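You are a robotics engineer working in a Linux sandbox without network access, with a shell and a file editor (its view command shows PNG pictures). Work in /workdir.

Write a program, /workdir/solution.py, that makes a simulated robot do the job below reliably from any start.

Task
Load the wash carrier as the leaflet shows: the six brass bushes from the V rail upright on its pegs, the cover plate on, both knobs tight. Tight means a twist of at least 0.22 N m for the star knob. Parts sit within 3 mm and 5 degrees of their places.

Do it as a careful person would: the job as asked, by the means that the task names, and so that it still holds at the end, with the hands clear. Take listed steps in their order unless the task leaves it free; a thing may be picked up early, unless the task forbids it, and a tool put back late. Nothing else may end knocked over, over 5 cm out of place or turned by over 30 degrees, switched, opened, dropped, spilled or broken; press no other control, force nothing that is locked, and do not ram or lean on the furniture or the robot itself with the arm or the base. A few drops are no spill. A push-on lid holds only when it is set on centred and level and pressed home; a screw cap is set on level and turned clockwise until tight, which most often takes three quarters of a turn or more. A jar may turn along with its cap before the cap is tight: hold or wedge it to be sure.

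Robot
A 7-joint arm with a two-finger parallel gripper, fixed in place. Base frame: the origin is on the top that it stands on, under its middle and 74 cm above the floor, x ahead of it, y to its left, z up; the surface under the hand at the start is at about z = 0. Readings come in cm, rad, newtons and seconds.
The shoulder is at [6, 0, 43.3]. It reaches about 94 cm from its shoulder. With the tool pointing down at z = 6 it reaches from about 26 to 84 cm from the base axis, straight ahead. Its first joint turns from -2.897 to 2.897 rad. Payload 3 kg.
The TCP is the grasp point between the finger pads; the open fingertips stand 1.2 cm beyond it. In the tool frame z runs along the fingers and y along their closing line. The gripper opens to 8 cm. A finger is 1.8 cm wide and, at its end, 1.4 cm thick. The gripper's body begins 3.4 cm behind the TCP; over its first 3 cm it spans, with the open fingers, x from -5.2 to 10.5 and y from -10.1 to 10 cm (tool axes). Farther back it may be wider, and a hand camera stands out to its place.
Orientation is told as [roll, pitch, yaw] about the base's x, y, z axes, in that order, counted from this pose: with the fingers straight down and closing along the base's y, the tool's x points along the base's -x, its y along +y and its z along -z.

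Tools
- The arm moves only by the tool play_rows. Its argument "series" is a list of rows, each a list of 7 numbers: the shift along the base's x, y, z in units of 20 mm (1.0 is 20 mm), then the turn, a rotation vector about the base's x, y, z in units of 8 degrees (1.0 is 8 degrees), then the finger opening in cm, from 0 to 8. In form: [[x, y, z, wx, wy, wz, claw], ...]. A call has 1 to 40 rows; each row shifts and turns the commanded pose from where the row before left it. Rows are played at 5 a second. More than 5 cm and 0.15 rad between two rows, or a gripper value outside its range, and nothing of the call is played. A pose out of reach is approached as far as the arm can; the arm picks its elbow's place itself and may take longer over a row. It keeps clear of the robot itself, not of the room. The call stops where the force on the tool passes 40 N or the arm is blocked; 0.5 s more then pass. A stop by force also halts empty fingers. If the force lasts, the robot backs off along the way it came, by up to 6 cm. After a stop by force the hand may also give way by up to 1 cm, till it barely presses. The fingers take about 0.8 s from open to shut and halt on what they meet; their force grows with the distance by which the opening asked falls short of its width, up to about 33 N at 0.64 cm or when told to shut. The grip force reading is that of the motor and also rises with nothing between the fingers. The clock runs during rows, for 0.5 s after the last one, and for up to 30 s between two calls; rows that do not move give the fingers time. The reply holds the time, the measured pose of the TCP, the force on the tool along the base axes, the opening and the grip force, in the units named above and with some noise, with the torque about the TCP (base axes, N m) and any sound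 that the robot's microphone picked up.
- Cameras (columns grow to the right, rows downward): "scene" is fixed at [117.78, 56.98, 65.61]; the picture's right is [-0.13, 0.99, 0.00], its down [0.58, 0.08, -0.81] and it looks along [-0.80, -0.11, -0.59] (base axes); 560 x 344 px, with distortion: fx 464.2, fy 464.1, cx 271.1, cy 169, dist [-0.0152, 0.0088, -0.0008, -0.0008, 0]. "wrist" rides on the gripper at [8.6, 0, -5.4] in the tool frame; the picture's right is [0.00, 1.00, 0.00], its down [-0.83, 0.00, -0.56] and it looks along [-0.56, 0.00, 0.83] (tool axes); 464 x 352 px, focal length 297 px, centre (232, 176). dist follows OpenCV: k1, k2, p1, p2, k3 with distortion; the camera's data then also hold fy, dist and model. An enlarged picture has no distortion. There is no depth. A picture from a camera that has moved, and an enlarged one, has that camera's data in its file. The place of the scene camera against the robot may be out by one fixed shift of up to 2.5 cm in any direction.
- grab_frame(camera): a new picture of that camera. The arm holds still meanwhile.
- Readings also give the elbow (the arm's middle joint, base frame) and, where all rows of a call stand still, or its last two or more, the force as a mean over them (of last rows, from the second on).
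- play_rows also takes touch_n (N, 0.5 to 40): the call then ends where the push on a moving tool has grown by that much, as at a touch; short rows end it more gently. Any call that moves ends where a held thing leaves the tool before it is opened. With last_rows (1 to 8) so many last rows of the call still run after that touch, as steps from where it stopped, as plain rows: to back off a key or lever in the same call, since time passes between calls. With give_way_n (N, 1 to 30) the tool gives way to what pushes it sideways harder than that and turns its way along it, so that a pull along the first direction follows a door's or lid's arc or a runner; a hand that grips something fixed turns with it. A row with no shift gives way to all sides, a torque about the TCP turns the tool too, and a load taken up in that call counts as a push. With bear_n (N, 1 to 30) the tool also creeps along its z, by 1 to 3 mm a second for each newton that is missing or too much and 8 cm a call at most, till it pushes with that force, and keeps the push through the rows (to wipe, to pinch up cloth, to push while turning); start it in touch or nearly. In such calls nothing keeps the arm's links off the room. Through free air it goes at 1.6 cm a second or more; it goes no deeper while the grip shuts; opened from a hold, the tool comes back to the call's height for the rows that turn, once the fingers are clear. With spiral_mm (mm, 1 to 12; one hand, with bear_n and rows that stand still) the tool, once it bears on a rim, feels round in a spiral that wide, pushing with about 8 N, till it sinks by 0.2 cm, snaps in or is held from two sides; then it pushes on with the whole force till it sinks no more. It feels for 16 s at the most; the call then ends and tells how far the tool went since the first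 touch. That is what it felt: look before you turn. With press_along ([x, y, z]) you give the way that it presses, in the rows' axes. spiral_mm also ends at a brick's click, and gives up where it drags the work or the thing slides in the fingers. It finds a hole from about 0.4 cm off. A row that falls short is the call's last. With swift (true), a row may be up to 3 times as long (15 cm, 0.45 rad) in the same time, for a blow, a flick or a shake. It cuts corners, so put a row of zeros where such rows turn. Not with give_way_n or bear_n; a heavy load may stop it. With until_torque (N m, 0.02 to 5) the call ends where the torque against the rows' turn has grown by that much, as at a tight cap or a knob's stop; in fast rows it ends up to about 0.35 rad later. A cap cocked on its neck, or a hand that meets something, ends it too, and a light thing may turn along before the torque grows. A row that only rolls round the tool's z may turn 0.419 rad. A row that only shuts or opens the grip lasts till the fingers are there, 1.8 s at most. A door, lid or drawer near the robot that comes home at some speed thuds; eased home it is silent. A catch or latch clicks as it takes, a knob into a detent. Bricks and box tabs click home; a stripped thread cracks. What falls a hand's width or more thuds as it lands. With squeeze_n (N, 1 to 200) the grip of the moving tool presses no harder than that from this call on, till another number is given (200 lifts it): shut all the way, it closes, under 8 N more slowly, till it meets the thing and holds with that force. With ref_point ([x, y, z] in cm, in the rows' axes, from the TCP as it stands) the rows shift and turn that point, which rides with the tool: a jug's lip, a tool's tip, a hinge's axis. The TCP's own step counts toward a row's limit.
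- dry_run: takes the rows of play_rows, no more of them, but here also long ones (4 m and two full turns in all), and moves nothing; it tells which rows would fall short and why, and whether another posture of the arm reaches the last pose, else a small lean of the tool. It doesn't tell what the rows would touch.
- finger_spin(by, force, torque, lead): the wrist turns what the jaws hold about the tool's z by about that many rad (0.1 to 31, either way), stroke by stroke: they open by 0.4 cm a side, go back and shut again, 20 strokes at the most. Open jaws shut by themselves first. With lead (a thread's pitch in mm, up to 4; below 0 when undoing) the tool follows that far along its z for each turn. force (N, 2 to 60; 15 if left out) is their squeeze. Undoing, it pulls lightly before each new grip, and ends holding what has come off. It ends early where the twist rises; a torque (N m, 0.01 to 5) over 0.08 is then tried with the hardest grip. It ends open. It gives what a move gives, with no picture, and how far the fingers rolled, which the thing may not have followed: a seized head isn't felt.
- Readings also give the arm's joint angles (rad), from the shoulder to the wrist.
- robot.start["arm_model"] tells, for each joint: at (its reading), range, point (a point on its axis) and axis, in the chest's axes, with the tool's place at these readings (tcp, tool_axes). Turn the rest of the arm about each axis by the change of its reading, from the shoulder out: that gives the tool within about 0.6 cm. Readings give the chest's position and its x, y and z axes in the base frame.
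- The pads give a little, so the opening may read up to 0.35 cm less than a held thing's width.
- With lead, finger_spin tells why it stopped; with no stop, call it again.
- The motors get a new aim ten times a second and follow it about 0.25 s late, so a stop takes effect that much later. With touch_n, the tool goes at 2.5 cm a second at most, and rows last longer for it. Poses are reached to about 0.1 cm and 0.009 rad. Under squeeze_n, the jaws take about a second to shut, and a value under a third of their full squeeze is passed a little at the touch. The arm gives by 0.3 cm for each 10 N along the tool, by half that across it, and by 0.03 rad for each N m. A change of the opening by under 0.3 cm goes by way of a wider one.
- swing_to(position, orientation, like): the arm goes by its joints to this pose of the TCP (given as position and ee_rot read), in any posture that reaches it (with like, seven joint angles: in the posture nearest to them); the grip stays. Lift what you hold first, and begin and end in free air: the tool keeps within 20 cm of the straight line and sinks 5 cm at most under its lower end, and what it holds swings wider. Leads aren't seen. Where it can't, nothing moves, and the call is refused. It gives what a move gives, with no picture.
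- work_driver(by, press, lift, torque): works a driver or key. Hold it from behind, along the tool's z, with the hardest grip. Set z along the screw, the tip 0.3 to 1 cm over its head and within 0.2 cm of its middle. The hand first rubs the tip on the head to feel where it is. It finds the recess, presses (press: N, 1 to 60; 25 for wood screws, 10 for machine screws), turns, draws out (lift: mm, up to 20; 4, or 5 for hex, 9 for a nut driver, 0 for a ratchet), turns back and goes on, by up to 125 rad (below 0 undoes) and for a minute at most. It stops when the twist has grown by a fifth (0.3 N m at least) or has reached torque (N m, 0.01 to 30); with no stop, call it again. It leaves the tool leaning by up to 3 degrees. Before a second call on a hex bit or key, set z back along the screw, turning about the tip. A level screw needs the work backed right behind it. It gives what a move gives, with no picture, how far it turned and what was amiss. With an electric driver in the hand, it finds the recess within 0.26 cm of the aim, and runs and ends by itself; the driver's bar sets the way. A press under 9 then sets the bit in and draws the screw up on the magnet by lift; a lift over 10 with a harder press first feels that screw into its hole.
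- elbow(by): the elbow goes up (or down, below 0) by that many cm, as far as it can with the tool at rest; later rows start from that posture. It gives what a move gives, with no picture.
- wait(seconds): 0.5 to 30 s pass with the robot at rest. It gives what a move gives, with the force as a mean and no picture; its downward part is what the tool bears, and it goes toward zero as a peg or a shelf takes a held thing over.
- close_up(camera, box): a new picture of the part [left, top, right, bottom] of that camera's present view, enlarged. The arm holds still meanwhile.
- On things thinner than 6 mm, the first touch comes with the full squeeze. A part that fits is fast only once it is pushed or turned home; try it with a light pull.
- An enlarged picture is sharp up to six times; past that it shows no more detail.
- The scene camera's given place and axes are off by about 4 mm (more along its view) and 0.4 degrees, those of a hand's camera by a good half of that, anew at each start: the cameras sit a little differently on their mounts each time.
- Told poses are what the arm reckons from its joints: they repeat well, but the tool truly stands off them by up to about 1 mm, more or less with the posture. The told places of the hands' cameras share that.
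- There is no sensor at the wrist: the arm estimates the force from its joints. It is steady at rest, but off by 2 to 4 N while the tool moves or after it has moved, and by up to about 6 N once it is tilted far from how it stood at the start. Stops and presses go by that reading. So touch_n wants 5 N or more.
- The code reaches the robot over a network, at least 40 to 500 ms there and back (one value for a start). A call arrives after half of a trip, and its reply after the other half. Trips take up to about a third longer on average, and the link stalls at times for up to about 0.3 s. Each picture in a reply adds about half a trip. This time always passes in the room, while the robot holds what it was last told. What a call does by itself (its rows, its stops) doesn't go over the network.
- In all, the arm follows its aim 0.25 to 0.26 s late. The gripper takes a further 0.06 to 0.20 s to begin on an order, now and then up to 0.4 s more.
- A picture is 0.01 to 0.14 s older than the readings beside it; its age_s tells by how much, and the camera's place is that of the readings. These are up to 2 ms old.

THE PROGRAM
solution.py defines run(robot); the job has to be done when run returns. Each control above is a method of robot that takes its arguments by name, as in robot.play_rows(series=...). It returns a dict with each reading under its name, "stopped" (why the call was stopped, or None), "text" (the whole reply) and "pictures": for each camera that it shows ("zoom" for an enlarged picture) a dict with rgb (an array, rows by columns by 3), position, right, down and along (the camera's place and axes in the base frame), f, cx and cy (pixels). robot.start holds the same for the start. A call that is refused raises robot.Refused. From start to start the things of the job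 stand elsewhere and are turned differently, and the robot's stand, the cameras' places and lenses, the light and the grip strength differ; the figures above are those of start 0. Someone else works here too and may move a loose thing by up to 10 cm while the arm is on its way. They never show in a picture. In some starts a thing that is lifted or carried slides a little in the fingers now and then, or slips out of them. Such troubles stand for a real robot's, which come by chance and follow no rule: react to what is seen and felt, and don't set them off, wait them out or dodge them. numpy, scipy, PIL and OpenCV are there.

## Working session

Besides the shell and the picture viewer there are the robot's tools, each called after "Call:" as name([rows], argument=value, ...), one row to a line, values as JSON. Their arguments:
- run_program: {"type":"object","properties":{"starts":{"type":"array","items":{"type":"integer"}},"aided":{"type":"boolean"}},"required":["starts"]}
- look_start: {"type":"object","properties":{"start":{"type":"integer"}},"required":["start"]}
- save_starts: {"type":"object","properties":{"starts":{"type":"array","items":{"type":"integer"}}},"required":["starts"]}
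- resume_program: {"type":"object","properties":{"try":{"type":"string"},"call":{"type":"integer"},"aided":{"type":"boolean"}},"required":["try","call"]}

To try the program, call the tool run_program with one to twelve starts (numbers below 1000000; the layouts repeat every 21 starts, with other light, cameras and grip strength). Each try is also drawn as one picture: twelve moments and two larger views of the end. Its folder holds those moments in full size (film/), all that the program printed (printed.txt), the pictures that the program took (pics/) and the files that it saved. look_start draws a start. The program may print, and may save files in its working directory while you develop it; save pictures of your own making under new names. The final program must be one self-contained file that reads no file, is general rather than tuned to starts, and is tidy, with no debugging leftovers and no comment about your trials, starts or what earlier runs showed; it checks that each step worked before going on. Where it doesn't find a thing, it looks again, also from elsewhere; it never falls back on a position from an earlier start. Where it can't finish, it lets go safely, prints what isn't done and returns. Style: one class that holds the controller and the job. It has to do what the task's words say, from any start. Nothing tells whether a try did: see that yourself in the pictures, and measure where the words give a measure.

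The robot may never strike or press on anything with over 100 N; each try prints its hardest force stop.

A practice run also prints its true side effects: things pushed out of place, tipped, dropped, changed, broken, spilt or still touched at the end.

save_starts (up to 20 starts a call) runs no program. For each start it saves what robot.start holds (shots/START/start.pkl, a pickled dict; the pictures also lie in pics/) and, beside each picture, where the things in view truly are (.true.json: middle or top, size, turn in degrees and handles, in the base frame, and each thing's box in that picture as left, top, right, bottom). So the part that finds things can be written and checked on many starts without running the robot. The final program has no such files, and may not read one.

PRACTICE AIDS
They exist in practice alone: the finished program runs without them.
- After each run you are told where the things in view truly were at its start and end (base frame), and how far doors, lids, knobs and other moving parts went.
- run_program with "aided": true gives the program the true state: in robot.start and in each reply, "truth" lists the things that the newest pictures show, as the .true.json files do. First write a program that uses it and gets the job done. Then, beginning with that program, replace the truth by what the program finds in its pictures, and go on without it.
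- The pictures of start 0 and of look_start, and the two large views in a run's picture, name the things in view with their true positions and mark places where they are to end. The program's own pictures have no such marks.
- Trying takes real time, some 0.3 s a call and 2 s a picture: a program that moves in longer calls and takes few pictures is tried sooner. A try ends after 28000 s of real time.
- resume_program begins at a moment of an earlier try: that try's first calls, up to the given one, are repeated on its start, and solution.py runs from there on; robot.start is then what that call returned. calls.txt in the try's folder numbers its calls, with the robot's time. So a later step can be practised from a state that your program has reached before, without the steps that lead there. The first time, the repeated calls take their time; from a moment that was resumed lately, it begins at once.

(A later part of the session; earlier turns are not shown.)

```bash
cd /workdir && cat src/30_find.py
```

```text
    # ------------------------------------------------------------------ finding things

    def find_rail(self):
        """Looks round from close to the robot for the carrier and the row of bushes beside it.

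        The rail's y points away from the carrier.
        """
        own = np.arctan2(*(self.tool[:2, 3] - self.shoulder[:2])[::-1])
        views = []
        for bearing, radius, height in ((own, 31, 52), (own / 2, 28, 46), (-np.sign(own) * 0.3, 28, 46)):
            around = flat(*self.shoulder[:2], bearing)
            for side in np.sign(wrap(self.heading(self.tool) - bearing) + 1e-6) * np.array([1, 0, -1]):
                if self.move(around @ tool_pose((radius, 0, height), side * 80 * DEG), speed=15.0, spin=0.7):
                    views.append(self.balance(self.picture()))
            if not views:
                continue
            carrier, carrier_score = self.match(self.chart(views, CARRIER_TOP, 'white', 'mat'), CARRIER_HALF, 0, 2.5)
            row, row_score = self.match(self.chart(views, RAIL_AXIS_HEIGHT, 'brass'), (3 * BUSH_PITCH - 0.5, 2.4), 0, 3,
                                        np.linalg.norm(CHART - carrier[:3, 3], axis=2) < 35)
            if row_score > 0.4 and carrier_score > 0.5:
                self.rail = row if place(inverse(row), carrier[:3, 3])[1] < 0 else row @ flat(0, 0, np.pi)
                return views
        raise RuntimeError('the rail and the carrier were not found')

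    def survey(self):
        """Looks at the table from above, from more places while something is missing, and notes what is where."""
        self.move(shifted(self.tool, UP * np.clip(42 - self.tool[2, 3], 0, 10)), speed=8.0)
        views = [] if self.calibrated else self.find_rail()
        for count, look in enumerate(self.survey_looks()):
            view = self.look_from(*look, cost=1.0)
            if view is not None:
                views.append(self.balance(view))
            if count and views:
                if not self.calibrated:
                    self.fit_rail(views)
                if self.read_table(views):
                    break
        self.need(self.carrier is not None and self.cover is not None, 'the carrier or the cover was not found')
        if not self.calibrated:
            self.calibrate()
            self.fit_rail(views)
            self.find_table_edge(views)
            self.read_table(views)
        if self.cover_on:
            self.check_cover()

    def survey_looks(self):
        """Where to look in turn: down on the table, and aslant under the edges of the robot's stand."""
        along = self.rail @ flat(0, 0, np.pi * (place(inverse(self.rail), self.shoulder)[0] > 0))
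        side = along[:3, 1] @ self.rail[:3, 1]
        across = yaw_of(self.rail) + np.array([1, -1, 0, 2]) * np.pi / 2
        down = [(place(along, (ahead, side * aside, 0)), 58, across)
                for ahead, aside in ((-14, -5), (28, -5), (-18, 12), (14, 10), (5, -22), (46, -12), (-34, -18))]
        aslant = [(place(flat(*STAND_MIDDLE, heading), (-STAND_HALF, 0, 0)), 38, heading + np.array([0, 0.4, -0.4]),
                   np.array([48, 38]) * DEG) for heading in yaw_of(along) + np.pi + np.array([0.5, -0.5])]
        return down[:3] + aslant + down[3:]

    def read_table(self, views):
        """Notes what the pictures show; tells whether all that is needed next was among it."""
        self.find_leaflet(views)
        found = self.find_cover(views) & self.find_carrier(views)
        if not found:
            return False
        self.find_bushes(views)
        self.knobs = []
        if self.bench is None:
            self.find_table_edge(views)
        knobs_show = self.find_knobs(views)
        self.find_free_table(views)
        if len(self.filled) + len(self.bushes) < len(PEGS):
            self.find_stray_bushes(views)
        return len(self.filled) + len(self.bushes) >= len(PEGS) and knobs_show

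    def fit_rail(self, views):
        row = lying(*self.rail[:2, 3], yaw_of(self.rail), RAIL_AXIS_HEIGHT)
        outline = functools.partial(self.flank_outline, half_length=2.5 * BUSH_PITCH + BUSH_LENGTH / 2)
        row, _ = self.best_of(views, [(outline, goldness)],
                              spread(row, span(1, 0.25), [0], span(2, 0.5), [0], span(0.04, 0.01)), 0.4)
        row, _ = self.fit(views, [(outline, goldness)], row, (1, 0, 1, 0, 0.05, 0), (0.6, 0.4))
        self.rail = flat(*row[:2, 3], np.arctan2(row[1, 2], row[0, 2]))

    def find_leaflet(self, views):
        """Finds the leaflet's stand behind the rail; if it doesn't show, it is taken to stand close behind it."""
        frames = spread(self.rail @ pose((0, 16, 0)), span(20, 2), span(12, 1.2), [0], [0], [0], span(0.44, 0.04))
        leaflet, score = self.best_of(views, [(self.leaflet_outline, whiteness)], frames, 1.2, 60.0)
        if score > 0.4:
            self.leaflet, _ = self.fit(views, [(self.leaflet_outline, whiteness)], leaflet, (2, 2, 0, 0, 0, 0.1),
                                       (1.5, 0.7))
        elif self.leaflet is None:
            self.leaflet = self.rail @ pose((0, 5, 0))

    def find_cover(self, views):
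        """Finds the cover, on the table or higher up, and notes whether it is seated on the carrier."""
        best, best_share = None, 0.45
        for height in (0.0, COVER_SEAT, 4.0):
            cover, score = self.match(self.chart(views, height + COVER_THICKNESS, 'blue'), COVER_HALF, 0, 2.5)
            if score > 0.4 and best_share < 0.7:
                cover, share = self.fit_cover(views, shifted(cover, UP * height), height > 0, (1.5, 0.8, 0.4))
                if share > best_share:
                    best, best_share = cover, share
        if best is not None:
            self.cover = best
        return best is not None

    def fit_cover(self, views, cover, raised, reaches=(0.8, 0.4, 0.2)):
        doubt = (1, 1, 1, 0.1, 0.1, 0.1) if raised else (1, 1, 0, 0, 0, 0.1)
        return self.fit(views, [(self.cover_outline, blueness)], cover, doubt, reaches,
                        [block(cover, (*np.negative(HANDLE_HALF), 0.8), (*HANDLE_HALF, HANDLE_TOP))])

    def find_carrier(self, views):
        """Finds the carrier, by the cover where that lies on it."""
        covered = self.cover is not None and self.cover[2, 3] > COVER_SEAT - 1.0
        if covered:
            carrier = level(self.cover)
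        else:
            carrier, score = self.match(self.chart(views, CARRIER_TOP, 'white', 'mat'), CARRIER_HALF, 0, 2.5)
            if score < 0.35:
                return False
        before = self.rail if self.carrier is None else self.carrier
        carrier = flat(*carrier[:2, 3], yaw_of(before) + wrap(yaw_of(carrier) - yaw_of(before), np.pi))
        seated = covered and self.is_seated(self.cover)
        if seated or self.carrier is None or not covered:
            self.carrier = carrier
        self.cover_on = seated
        return covered or self.fit_carrier(views, (1.2, 0.6, 0.3))

    def fit_carrier(self, views, reaches=(0.6, 0.3, 0.2), hidden_by=()):
        """Corrects the carrier's place by its outline; tells whether the outline was found."""
        carrier, share = self.fit(views, [(self.carrier_outline, whiteness)], self.carrier, (1, 1, 0, 0, 0, 0.1),
                                  reaches, self.solids(('table', 'carrier')) + list(hidden_by))
        if share > 0.55:
            self.carrier = carrier
        return share > 0.55

    def calibrate(self):
        """Finds how the wrist camera sits on its mount, from pictures of the carrier taken from all sides."""
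        middle, views = place(self.carrier, (0, 0, CARRIER_TOP)), []
        for side, distance, slant in ((1, 29, 0), (0, 33, 25), (-1, 27, 0), (2, 30, 20)):
            views.append(self.look_from(middle, distance, [yaw_of(self.carrier) + side * np.pi / 2],
                                        np.array([slant, slant + 10, slant - 12]) * DEG))
        views = [view for view in views if view is not None]
        self.need(len(views) > 1, 'the camera could not be taken round the carrier')
        carrier, share = self.fit(views, [(self.carrier_outline, whiteness)], self.carrier, (1, 1, 0, 0, 0, 0.1),
                                  (1.5, 0.8, 0.4, 0.2, 0.2), self.solids(('table', 'carrier')),
                                  (0.2, 0.2, 0.2, 0.004, 0.004, 0))
        self.need(share > 0.7, 'the carrier is not where it was')
        self.carrier = carrier
        self.calibrated = True

    def seat(self, peg):
        """The pose of a bush on a peg."""
        return self.carrier @ pose((*PEGS[peg], CARRIER_TOP + BUSH_LENGTH / 2))

    def find_bushes(self, views):
        """Notes which pegs bear a bush and where bushes lie in the rail."""
        if self.cover[2, 3] < COVER_SEAT - 1.0:
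            self.filled = [peg for peg in range(len(PEGS)) if self.bears_bush(views, peg)]
        along = span(RAIL_HALF_LENGTH, 0.2)
        points = place(self.rail, np.stack(np.meshgrid(along, span(1.6, 0.4), RAIL_AXIS_HEIGHT + 0.6), -1)[:, :, 0])
        brass = np.ones(len(along))
        for view in views:
            pixels = self.project(view, points)
            seen = self.sample(view['open'], pixels).min(0) > 0.99
            values = np.sort(self.sample(colour_classes(view['rgb'])['brass'], pixels), 0)[-3]
            brass = np.where(seen, np.minimum(brass, values), brass)
        stretches, _ = ndimage.label(ndimage.binary_closing(np.pad(brass > 0.4, 20), np.ones(13))[20:-20])
        self.bushes = []
        for (stretch,) in ndimage.find_objects(stretches):
            start, end = along[stretch][[0, -1]]
            count = int(round((end - start + 0.5) / BUSH_PITCH))
            for middle in (start + end) / 2 + BUSH_PITCH * (np.arange(count) - (count - 1) / 2):
                self.bushes.append(lying(*place(self.rail, (middle, 0, 0))[:2], yaw_of(self.rail), RAIL_AXIS_HEIGHT))
        self.bushes.sort(key=lambda bush: -np.linalg.norm(bush[:3, 3] - self.shoulder))

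    def bears_bush(self, views, peg):
        """Whether the rim of a bush shows where it would be on a peg."""
        rim = place(self.seat(peg), ring((BUSH_RADIUS + BUSH_BORE) / 2, BUSH_LENGTH / 2))
        views = [view for view in views if self.in_sight(view, rim).mean() > 0.8]
        if not views:
            return peg in self.filled
        view = max(views, key=lambda one: unit(self.eye(one)[:3, 3] - rim.mean(0))[2])
        return self.find_rim(view, self.seat(peg), 0.5) is not None

    def find_stray_bushes(self, views):
        """Takes a closer look at brass that is known neither from the rail nor from the pegs."""
        grown = [(frame, half + 0.6, radius)
                 for frame, half, radius in self.solids(('table', 'carrier', 'rail', 'plate'))]
        brass = ndimage.uniform_filter(np.maximum(self.chart(views, 4.0, 'brass', 'mat', grown), 0), 11)
        brass *= np.linalg.norm((CHART - self.shoulder)[..., :2], axis=2) < REACH
        for _ in range(3):
            cell = np.unravel_index(brass.argmax(), brass.shape)
            if brass[cell] < 0.08 or len(self.filled) + len(self.bushes) >= len(PEGS):
                return
            brass *= np.linalg.norm(CHART - CHART[cell], axis=2) > 6.5
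            view = self.look_from(CHART[cell] + UP * 4, 30)
            if view is None:
                continue
            self.filled = [peg for peg in range(len(PEGS)) if peg in self.filled or self.bears_bush([view], peg)]
            bush, known = self.recognise_bush(view, CHART[cell]), self.bushes + [self.seat(peg) for peg in self.filled]
            if bush is not None and all(apart(bush, other)[0] > 4 for other in known):
                self.bushes.insert(0, bush)

    def recognise_bush(self, view, spot):
        """The pose of a bush that stands or lies near a spot, or None."""
        floor = CARRIER_TOP * (distance_to([block(self.carrier, (*np.negative(CARRIER_HALF), -1), (*CARRIER_HALF, 1))],
                                           spot[None])[0] < 0)
        upright = self.find_rim(view, pose(spot + UP * (floor + BUSH_LENGTH / 2)), 3.5, 0.6)
        if upright is not None:
            return upright
        steps = span(3.2, 0.4)
        bush, score = max((self.best_of([view], [(self.flank_outline, goldness)],
                                        spread(lying(*spot[:2], yaw, floor + BUSH_RADIUS), steps, [0], steps), 0.6)
                           for yaw in np.arange(0, 180, 7.5) * DEG), key=lambda found: found[1])
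        bush, share = self.fit([view], [(self.flank_outline, goldness)], bush, (1, 0, 1, 0, 0.2, 0), (0.6, 0.4))
        return bush if score + share > 1.0 else None

    def find_table_edge(self, views):
        """Notes for each cell of the chart how far it lies inside the table's edge, as the floor may look like the mat.

        If the front edge doesn't show, it is taken to run along the rail past the carrier's outer corner. At the
        robot's end the table reaches at least as far as the robot's foot.
        """
        close = self.rail @ pose((0, place(inverse(self.rail) @ self.carrier, SURFACE['cover'])[:, 1].min(), 0))
        frames = spread(close, [0], span(10, 0.25) - 9, [0], [0], [0], span(0.05, 0.01))
        views = [{**view, 'open': self.uncovered(view, self.solids(('table', 'clutter')))} for view in views]
        edge, score = self.best_of(views, [(self.table_outline, brightness)], frames, 0.7, 15.0)
        cells, foot = place(inverse(edge if score > 0.25 else close), CHART), place(inverse(close), (0, 0, 0))[0]
        self.bench = np.minimum(cells[..., 1], (foot - cells[..., 0]) * np.sign(foot) + 10)

    def find_knobs(self, views):
        """Notes dark round spots on the mat or the seated cover as knobs; tells whether all of them are plain to see.

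        Each is checked later from close by.
        """
        on_table = (self.bench > -7) & (place(inverse(self.rail), CHART)[..., 1] < WALL_DISTANCE)
        levels = [(0.0, self.chart(views, 1.6, 'dark', 'mat', self.solids(('table', 'clutter'))),
                   on_table & (np.linalg.norm((CHART - self.shoulder)[..., :2], axis=2) < REACH))]
        plain = True
        if self.cover_on:
            top = COVER_SEAT + COVER_THICKNESS
            above = self.solids(('stand', 'table', 'clutter', 'rail', 'carrier', 'loaded', 'plate'))
            levels.append((top, self.chart(views, top + 1.6, 'dark', 'blue', above),
                           np.all(np.abs(place(inverse(self.cover), CHART))[..., :2] < COVER_HALF, 2)))
        for _ in range(len(STUDS) - len(self.knobs_on)):
            found = []
            for floor, dark, allowed in levels:
                for other in [knob[:3, 3] for knob in self.knobs] + self.false_knobs:
                    allowed &= np.linalg.norm(CHART + UP * floor - other, axis=2) > 3.0
                knob, score = self.match(dark, (0, 0), 1.7, 1.8, allowed)
                found.append((shifted(knob, UP * floor), score))
            knob, score = max(found, key=lambda one: one[1])
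            if score > 0.33:
                self.knobs.append(knob)
            plain &= score > 0.5
        return plain

    def find_free_table(self, views):
        """Notes where the bare mat shows, and, the first time, what else lies about."""
        solids = self.solids(('table', 'clutter'))
        self.mat = self.chart(views, 0.0, 'mat', solids=solids) > 0
        if self.clutter is not None:
            return
        grown = [(frame, half + 1.0, radius) for frame, half, radius in solids]
        mat, dark = (self.chart(views, 1.5, kind, solids=grown) for kind in ('mat', 'dark'))
        other = ndimage.binary_closing((mat < -0.3) & (dark < 0) & (self.bench > 0), iterations=2)
        blobs, count = ndimage.label(ndimage.binary_opening(other, iterations=2))
        taken = np.vstack([place(frame, SURFACE['cover']) for frame in (self.cover, self.carrier)])
        self.clutter = []
        for label in range(1, count + 1):
            centre, size, angle = cv2.minAreaRect(CHART[blobs == label][:, :2].astype(np.float32))
            half = np.array(size) / 2 + 0.5
            box = block(flat(*centre, angle * DEG), (*-half, 0), (*half, 5.5))
            if min(size) > 2.5 and max(size) < 35 and distance_to([box], taken).min() > 1.0:
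                self.clutter.append(box)

    def free_spots(self, radius):
        """Places on the bare mat with that much room round them, each with a cost, the best first."""
        bare = CELL * cv2.distanceTransform(ndimage.binary_closing(self.mat).astype(np.uint8), cv2.DIST_L2, 5)
        reach = np.linalg.norm((CHART - self.shoulder)[..., :2], axis=2)
        usable = (bare > radius) & (self.bench > radius + 1.5) & (reach > 22) & (reach < 77)
        spots = CHART[usable]
        room = np.minimum(distance_to(self.solids(('table',)), spots + UP * 0.4), bare[usable] + 1.0) - radius
        costs = (0.35 * np.maximum(5 - room, 0) + 0.25 * np.maximum(radius + 5 - self.bench[usable], 0)
                 + 0.04 * np.maximum(np.abs(reach[usable] - 50) - 14, 0)
                 + 0.02 * np.linalg.norm(spots - self.carrier[:3, 3], axis=1)
                 + 1.0 * (place(inverse(self.rail), spots)[:, 1] > 0))
        costs[room < 1.2] = np.inf
        found = []
        while len(found) < 24 and np.isfinite(costs).any():
            best = costs.argmin()
            found.append((spots[best, :2], costs[best]))
            costs[np.linalg.norm(spots - spots[best], axis=1) < 3.2] = np.inf
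        return found
```

```bash
cd /workdir && cat src/20_vision.py
```

```text
    # ------------------------------------------------------------------ pictures

    def as_view(self, picture):
        axes = Rotation.from_matrix(np.c_[picture['right'], picture['down'], picture['along']]).as_matrix()
        view = {'rgb': picture['rgb'].astype(np.float32) * self.gain, 'told': pose(picture['position'], axes),
                'focal': picture['f'], 'centre': np.array([picture['cx'], picture['cy']]) - 0.5,
                'open': np.ones(picture['rgb'].shape[:2], np.float32)}
        half = self.gap / 2
        parts = [((-1.3, half - 0.2, -0.9), (1.3, half + 1.8, 1.5)),
                 ((-1.4, half + 0.5, -1.6), (1.4, half + 2.3, -0.4)),
                 ((-1.4, half + 0.7, -3.6), (1.4, half + 3.0, -1.6))]
        view['open'] = self.uncovered(view, [block(self.tool @ pose(rotation=turn(UP, side)), *part)
                                             for part in parts for side in (0, np.pi)])
        return view

    def picture(self):
        self.view = self.as_view(self.robot.grab_frame(camera='wrist')['pictures']['wrist'])
        return self.view

    def close_up(self, target, radius):
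        """An enlarged picture of what lies within a radius of a point."""
        plain = {**self.view, 'told': self.tool @ self.camera_on_tool}
        size = np.array(plain['rgb'].shape[1::-1])
        depth = place(inverse(self.eye(plain)), target)[2]
        half = np.clip(plain['focal'] * radius / depth * size / size[1], size / 12, size / 2)
        middle = np.clip(self.project(plain, target), half, size - half)
        box = np.r_[middle - half, middle + half].round().astype(int).tolist()
        return self.as_view(self.robot.close_up(camera='wrist', box=box)['pictures']['zoom'])

    def balance(self, view):
        """Sets the colour gains by the table's green mat, for this picture and those to come."""
        red, green, blue = np.moveaxis(view['rgb'], 2, 0)
        mat = (greenness(view['rgb']) > 0.13) & (green > 1.07 * np.maximum(red, blue)) & (view['open'] > 0)
        if mat.mean() > 0.1:
            mat &= green > 0.85 * np.percentile(green[mat], 70)
            gain = MAT_COLOUR / np.median(view['rgb'][mat], 0)
            view['rgb'], self.gain = view['rgb'] * gain, self.gain * gain
        return view

    def eye(self, view):
        """Where the camera truly was, as far as its mount has been calibrated."""
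        return view['told'] @ self.mount

    def project(self, view, points, eye=None):
        local = place(inverse(self.eye(view) if eye is None else eye), points)
        return local[..., :2] / np.maximum(local[..., 2:], 0.05) * view['focal'] + view['centre']

    @staticmethod
    def sample(image, pixels):
        """An image's values at pixel positions; zero outside it."""
        maps = np.clip(pixels, -9, 9999).reshape(-1, 2).astype(np.float32)
        count = len(maps)
        maps = np.pad(maps, ((0, -count % 512 if count else 512), (0, 0))).reshape(-1, 512, 2)
        values = cv2.remap(image, maps, None, cv2.INTER_LINEAR)
        return values.reshape(-1, *image.shape[2:])[:count].reshape(*pixels.shape[:-1], *image.shape[2:])

    def uncovered(self, view, solids):
        """The mask of the pixels that neither the fingers nor the solids cover."""
        mask = view['open'].copy()
        for solid in solids:
            corners = corners_of(solid)
            ahead = place(inverse(self.eye(view)), corners)[:, 2] > 1.0
            if ahead.sum() > 2:
                pixels = np.clip(self.project(view, corners[ahead]), -3e4, 3e4).round().astype(np.int32)
                cv2.fillConvexPoly(mask, cv2.convexHull(pixels), 0)
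        return mask

    def in_sight(self, view, points, solids=()):
        """Which points the picture shows, with neither the fingers nor one of the solids in front of them."""
        seen = self.sample(view['open'], self.project(view, points)) > 0.99
        if len(solids) and seen.any():
            way = self.eye(view)[:3, 3] - points[seen]
            steps = np.minimum(np.r_[np.arange(0.7, 12, 0.7), np.arange(12, 40, 2.0)],
                               np.linalg.norm(way, axis=1)[:, None])
            rays = points[seen][:, None] + steps[..., None] * unit(way)[:, None]
            seen[seen] = distance_to(solids, rays).min(1) > 0.25
        return seen

    def look_options(self, target, distance, headings, slants, cost):
        """Poses from which the wrist camera sees a point a little above its picture's middle.

        A slant is the angle between the line of sight and the vertical; each heading costs that much more than the
        one before it.
        """
        sight = self.camera_on_tool[:3, :3] @ unit((0, -0.12, 1))
        own_slant = np.arctan2(-sight[0], sight[2])
        options = []
        for order, heading in enumerate(headings):
            for rank, slant in enumerate(slants):
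                rotation = tool_pose((0, 0, 0), heading, slant - own_slant)[:3, :3]
                position = target - rotation @ (sight * distance + self.camera_on_tool[:3, 3])
                options.append({'cost': cost * order + 0.7 * rank, 'poses': [pose(position, rotation)]})
        return options

    def look_from(self, target, distance, headings=None, slants=(0.0, 15 * DEG, 30 * DEG), cost=0.0):
        """Takes the wrist camera to where it sees a point; gives the picture, or None if there is no such place."""
        headings = np.arange(8) * np.pi / 4 if headings is None else headings
        options = self.look_options(np.asarray(target, float), distance, headings, slants, cost)
        return self.picture() if self.go(self.plans(options, self.opening, load=self.load, least=2.0)) else None

    # ------------------------------------------------------------------ matching shapes

    def chart(self, views, height, wanted, unwanted=None, solids=()):
        """A map of the table at a height: 1 for one kind of surface, -1 for another (or any other), else 0."""
        total = weight = 0
        for view in views:
            classes, seen = colour_classes(view['rgb']), self.uncovered(view, solids)
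            against = 1 - classes[wanted] if unwanted is None else classes[unwanted]
            pixels = self.project(view, CHART + UP * height)
            total = total + self.sample((classes[wanted] - against) * seen, pixels)
            weight = weight + self.sample(seen, pixels)
        return total / np.maximum(weight, 1)

    @staticmethod
    def match(chart, half, radius, rim, allowed=True):
        """The pose at which a rounded rectangle stands out best from a rim around it, and how well, up to 1."""
        steps = span(np.ceil(np.hypot(*half) + radius + rim), CELL)
        cells = np.stack(np.meshgrid(steps, steps, 0.0, indexing='ij'), -1)[:, :, 0]
        best = None, -1.0
        for yaw in np.linspace(0, np.pi, int(3 * max(half)) + 1, endpoint=False):
            distance = distance_to([(flat(0, 0, yaw), np.array([*half, 9.0]), radius)], cells)
            inside, outside = distance < 0, (distance > CELL) & (distance < rim)
            scores = cv2.filter2D(chart, -1, (inside / inside.sum() - outside / outside.sum()) / 2) * allowed
            cell = np.unravel_index(scores.argmax(), scores.shape)
            if scores[cell] > best[1]:
                best = flat(*CHART[cell][:2], yaw), scores[cell]
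        return best

    def best_of(self, views, parts, frames, depth, cap=50.0):
        """Of several poses, the one with the greatest step in shade across a thing's outline, and that step, up to 1.

        `parts` pairs outlines with the shades that fall across them; an outline gives the edge points, in the thing's
        axes, that a camera at some point sees. With no shade, any step in colour counts. The step is taken a depth
        inside and outside the outline.
        """
        scores = 0.0
        for outline, shade in parts:
            total = count = sought = 0
            for view in views:
                edge = outline(place(inverse(frames[len(frames) // 2]), self.eye(view)[:3, 3]))
                sides = (edge[:, None, :3] + depth * np.array([[-1], [1]]) * edge[:, None, 6:]).reshape(-1, 3)
                pixels = self.project(view, sides @ frames[:, :3, :3].transpose(0, 2, 1) + frames[:, None, :3, 3])
                image = cv2.GaussianBlur(view['rgb'], (0, 0), 1.0)
                values = self.sample(image if shade is None else shade(image), pixels)
                steps = values[:, 0::2] - values[:, 1::2]
                seen = self.sample(view['open'], pixels) > 0.99
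                seen = seen[:, 0::2] & seen[:, 1::2]
                steps = np.linalg.norm(steps, axis=2) if shade is None else steps
                total, count = total + (np.clip(steps / cap, -1, 1) * seen).sum(1), count + seen.sum(1)
                sought = max(sought, len(edge))
            scores = scores + total / np.maximum(count, max(0.25 * sought, 0.8 * count.max(), 8)) / len(parts)
        return frames[scores.argmax()], scores.max()

    def find_edges(self, view, edge, shade, reach):
        """Looks across an edge, given in the base frame, for where the shade falls most steeply.

        With no shade, any step in colour counts. Gives the pixels, the directions across, and the steps' heights.
        """
        pixels = self.project(view, edge[:, :3])
        along = unit(self.project(view, edge[:, :3] + 0.01 * edge[:, 3:6]) - pixels + 1e-12)
        across = along[:, ::-1] * (1, -1)
        across *= np.where((across * (self.project(view, edge[:, :3] + 0.01 * edge[:, 6:]) - pixels)).sum(1) < 0,
                           -1, 1)[:, None]
        offsets = np.arange(-reach - 2, reach + 2.1, 0.5)
        spots = (pixels[:, None, None] + offsets[None, :, None, None] * across[:, None, None]
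                 + np.array([-1.0, 0, 1])[None, None, :, None] * along[:, None, None])
        colours = self.sample(view['rgb'], spots).mean(2)
        if shade is None:
            fall = np.linalg.norm(ndimage.gaussian_filter1d(colours, 1.5, 1, 1), axis=2)
        else:
            fall = -ndimage.gaussian_filter1d(shade(colours), 1.5, 1, 1)
        rows = np.arange(len(fall))
        peak = (fall * np.exp(-0.35 * (offsets / reach) ** 2))[:, 3:-3].argmax(1) + 3
        for _ in range(2):
            peak = np.clip(peak + np.sign(fall[rows, peak + 1] - fall[rows, peak - 1]).astype(int)
                           * (np.maximum(fall[rows, peak + 1], fall[rows, peak - 1]) > fall[rows, peak]),
                           2, len(offsets) - 3)
        before, top, after = (fall[rows, peak + step] for step in (-1, 0, 1))
        fine = np.clip((after - before) / np.maximum(4 * top - 2 * before - 2 * after, 1e-6), -0.5, 0.5)
        usable = self.sample(view['open'], spots[:, [0, -1], 1]).min(1) > 0.99
        return (pixels + (offsets[peak] + 0.5 * fine)[:, None] * across, across,
                np.where(usable & (top >= np.maximum(before, after)), 6 * top, 0.0))

    def fit(self, views, parts, frame, doubt, reaches, solids=(), mount_doubt=(0,) * 6):
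        """Moves a thing's outline onto the edges in the pictures.

        `doubt` tells by how much the thing may be off along and about its axes; `reaches` are the search widths in cm,
        round by round. With a `mount_doubt` the camera's mount is fitted too. Gives the pose and the share of the
        outline that lies on edges.
        """
        doubt = np.r_[doubt, mount_doubt].astype(float)
        free, values = doubt > 0, np.zeros(12)
        share = 0.0
        for reach in reaches:
            found, sought = [], 0
            for view, (outline, shade) in itertools.product(views, parts):
                now, seen = frame @ nudge(values), {**view, 'told': view['told'] @ nudge(values[6:])}
                local = outline(place(inverse(now), self.eye(seen)[:3, 3]))
                local = local[self.in_sight(seen, place(now, local[:, :3]), solids)]
                if len(local) < 3:
                    continue
                edge = np.c_[place(now, local[:, :3]), local[:, 3:6] @ now[:3, :3].T, local[:, 6:] @ now[:3, :3].T]
                scale = view['focal'] / np.median(place(inverse(self.eye(seen)), edge[:, :3])[:, 2])
                pixels, across, height = self.find_edges(seen, edge, shade, max(2.0, round(reach * scale)))
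                good = height > 10
                sought += len(local)
                found.append((view, local[good, :3], pixels[good], across[good], max(0.5, 0.025 * scale)))
            if sum(len(item[1]) for item in found) < 10:
                return frame, 0.0

            def misses(guess):
                values[free] = guess * doubt[free]
                now, mount = frame @ nudge(values), nudge(values[6:]) @ self.mount
                return np.concatenate([
                    ((self.project(view, place(now, points), view['told'] @ mount) - pixels) * across).sum(1) / slack
                    for view, points, pixels, across, slack in found] + [guess])

            result = least_squares(misses, values[free] / doubt[free], loss='cauchy', f_scale=max(1.0, 4 * reach),
                                   max_nfev=12)
            share = (np.abs(misses(result.x)[:-free.sum()]) < 2).sum() / sought
        if share > 0.7:
            self.mount = nudge(values[6:]) @ self.mount
        return frame @ nudge(values), share

    # ------------------------------------------------------------------ outlines, as seen from a point

    @staticmethod
    def turned_away(edge, eye):
        """The part of a top edge below which the wall faces away from the camera."""
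        return edge[((eye - edge[:, :3]) * edge[:, 6:]).sum(1) < 0.3]

    @staticmethod
    def table_outline(_eye):
        return polygon_edge(rectangle((45, 1)) + (0, 1), 0.0, 1.5, 0.0)[:60]

    def carrier_outline(self, eye):
        return self.turned_away(polygon_edge(rectangle(CARRIER_HALF), CARRIER_TOP, 0.5, 0.6), eye)

    def cover_outline(self, eye):
        edges = [polygon_edge(rectangle(COVER_HALF), COVER_THICKNESS, 0.5, 0.6)]
        edges += [circle_edge(COVER_HOLE, COVER_THICKNESS, peg, 24, hole=True) for peg in PEGS]
        return self.turned_away(np.vstack(edges), eye)

    @staticmethod
    def leaflet_outline(_eye):
        edge = polygon_edge(rectangle((LEAFLET_HALF_WIDTH, LEAFLET_LENGTH / 2)) + (0, LEAFLET_LENGTH / 2), 0, 1.5, 1)
        return (edge[edge[:, 1] < 20].reshape(-1, 3) @ turn((1, 0, 0), np.pi / 2 - LEAFLET_LEAN).T).reshape(-1, 9)

    @staticmethod
    def rim_outline(eye):
        """The outer and the inner edge of a bush's end face, the one toward its z."""
        edges = []
        for radius, side in ((BUSH_RADIUS, 1), (BUSH_BORE, -1)):
            edge = circle_edge(radius, BUSH_LENGTH / 2 - BUSH_CHAMFER, count=48, hole=side < 0)
            chamfer_hidden = ((eye - edge[:, :3]) * (edge[:, 6:] + UP)).sum(1) < 0
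            edge[chamfer_hidden, :3] += BUSH_CHAMFER * (UP - edge[chamfer_hidden, 6:])
            edges.append(edge)
        return np.vstack(edges)

    @staticmethod
    def bore_outline(eye):
        """The far end of a bush's bore, as far as it shows through the near end."""
        edge = circle_edge(BUSH_BORE, BUSH_CHAMFER - BUSH_LENGTH / 2, count=48)
        way = eye - edge[:, :3]
        at_rim = edge[:, :3] + way * (BUSH_LENGTH - 2 * BUSH_CHAMFER) / way[:, 2:]
        return edge[np.hypot(*at_rim[:, :2].T) < BUSH_BORE - 0.2]

    @staticmethod
    def flank_outline(eye, half_length=BUSH_LENGTH / 2):
        """The silhouette of a bush."""
        bearing = np.arctan2(eye[1], eye[0])
        opening = np.arccos(min(BUSH_RADIUS / np.hypot(*eye[:2]), 1.0))
        edges = []
        for angle in (bearing - opening, bearing + opening):
            outward = np.array([np.cos(angle), np.sin(angle), 0])
            points = outward * BUSH_RADIUS + UP * span(half_length - 0.4, 0.35)[:, None]
            edges.append(np.c_[points, np.tile(np.r_[UP, outward], (len(points), 1))])
        for end in (-1, 1):
            edge = circle_edge(BUSH_RADIUS, end * (half_length - BUSH_CHAMFER), count=36)
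            wall_shows = ((eye - edge[:, :3]) * edge[:, 6:]).sum(1) > 0
            face_shows = end * eye[2] > half_length
            if not face_shows:
                edge[:, 6:] = UP * end
            edges.append(edge[wall_shows != face_shows])
        return np.vstack(edges)

    @staticmethod
    def prism_outline(eye, corners, bottom, top):
        """The edges that show of an upright prism: round its ends, and along its sides where it ends to the eye."""
        edges = []
        for z, face_shows in ((top, eye[2] > top), (bottom, eye[2] < bottom)):
            edge = polygon_edge(corners[:, :2], z, 9, 0.25 * np.linalg.norm(corners[1] - corners[0]))
            edges.append(edge[face_shows | ((unit(eye - edge[:, :3]) * edge[:, 6:]).sum(1) > 0.1)])
        sideways = corners @ np.cross(UP, eye)
        if abs(unit(eye)[2]) < 0.9:
            outermost = corners[[sideways.argmin(), sideways.argmax()]]
            points = np.linspace(UP * bottom, UP * top, 10)[1:-1, None] + outermost
            edges.append(np.c_[points.reshape(-1, 3), np.tile(np.r_[UP, UP], (16, 1))])
        edge = np.vstack(edges)
        edge[:, 6:] = unit(np.cross(edge[:, 3:6], eye - edge[:, :3]))
        return edge

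    def star_outline(self, eye):
        """A knob's star; its points lie on the knob's x."""
        return self.prism_outline(eye, STAR, HUB_LENGTH, KNOB_HEIGHT)

    def hub_outline(self, eye):
        """The mouth of a knob's hole and what the star leaves to be seen of its hub."""
        hub = self.prism_outline(eye, ring(HUB_RADIUS, count=16), 0.0, HUB_LENGTH)
        hub = hub[hub[:, 2] < HUB_LENGTH]
        if eye[2] > HUB_LENGTH:
            way = eye - hub[:, :3]
            at_star = hub[:, :3] + way * (HUB_LENGTH - hub[:, 2:3]) / way[:, 2:]
            hub = hub[np.hypot(*at_star[:, :2].T) > KNOB_RADIUS]
        if abs(unit(eye)[2]) < 0.25:
            return hub
        return np.vstack([hub, circle_edge(KNOB_HOLE, KNOB_HEIGHT * (eye[2] > 0), count=24)])

    def knob_parts(self):
        return [(self.hub_outline, None), (self.star_outline, None)]
```

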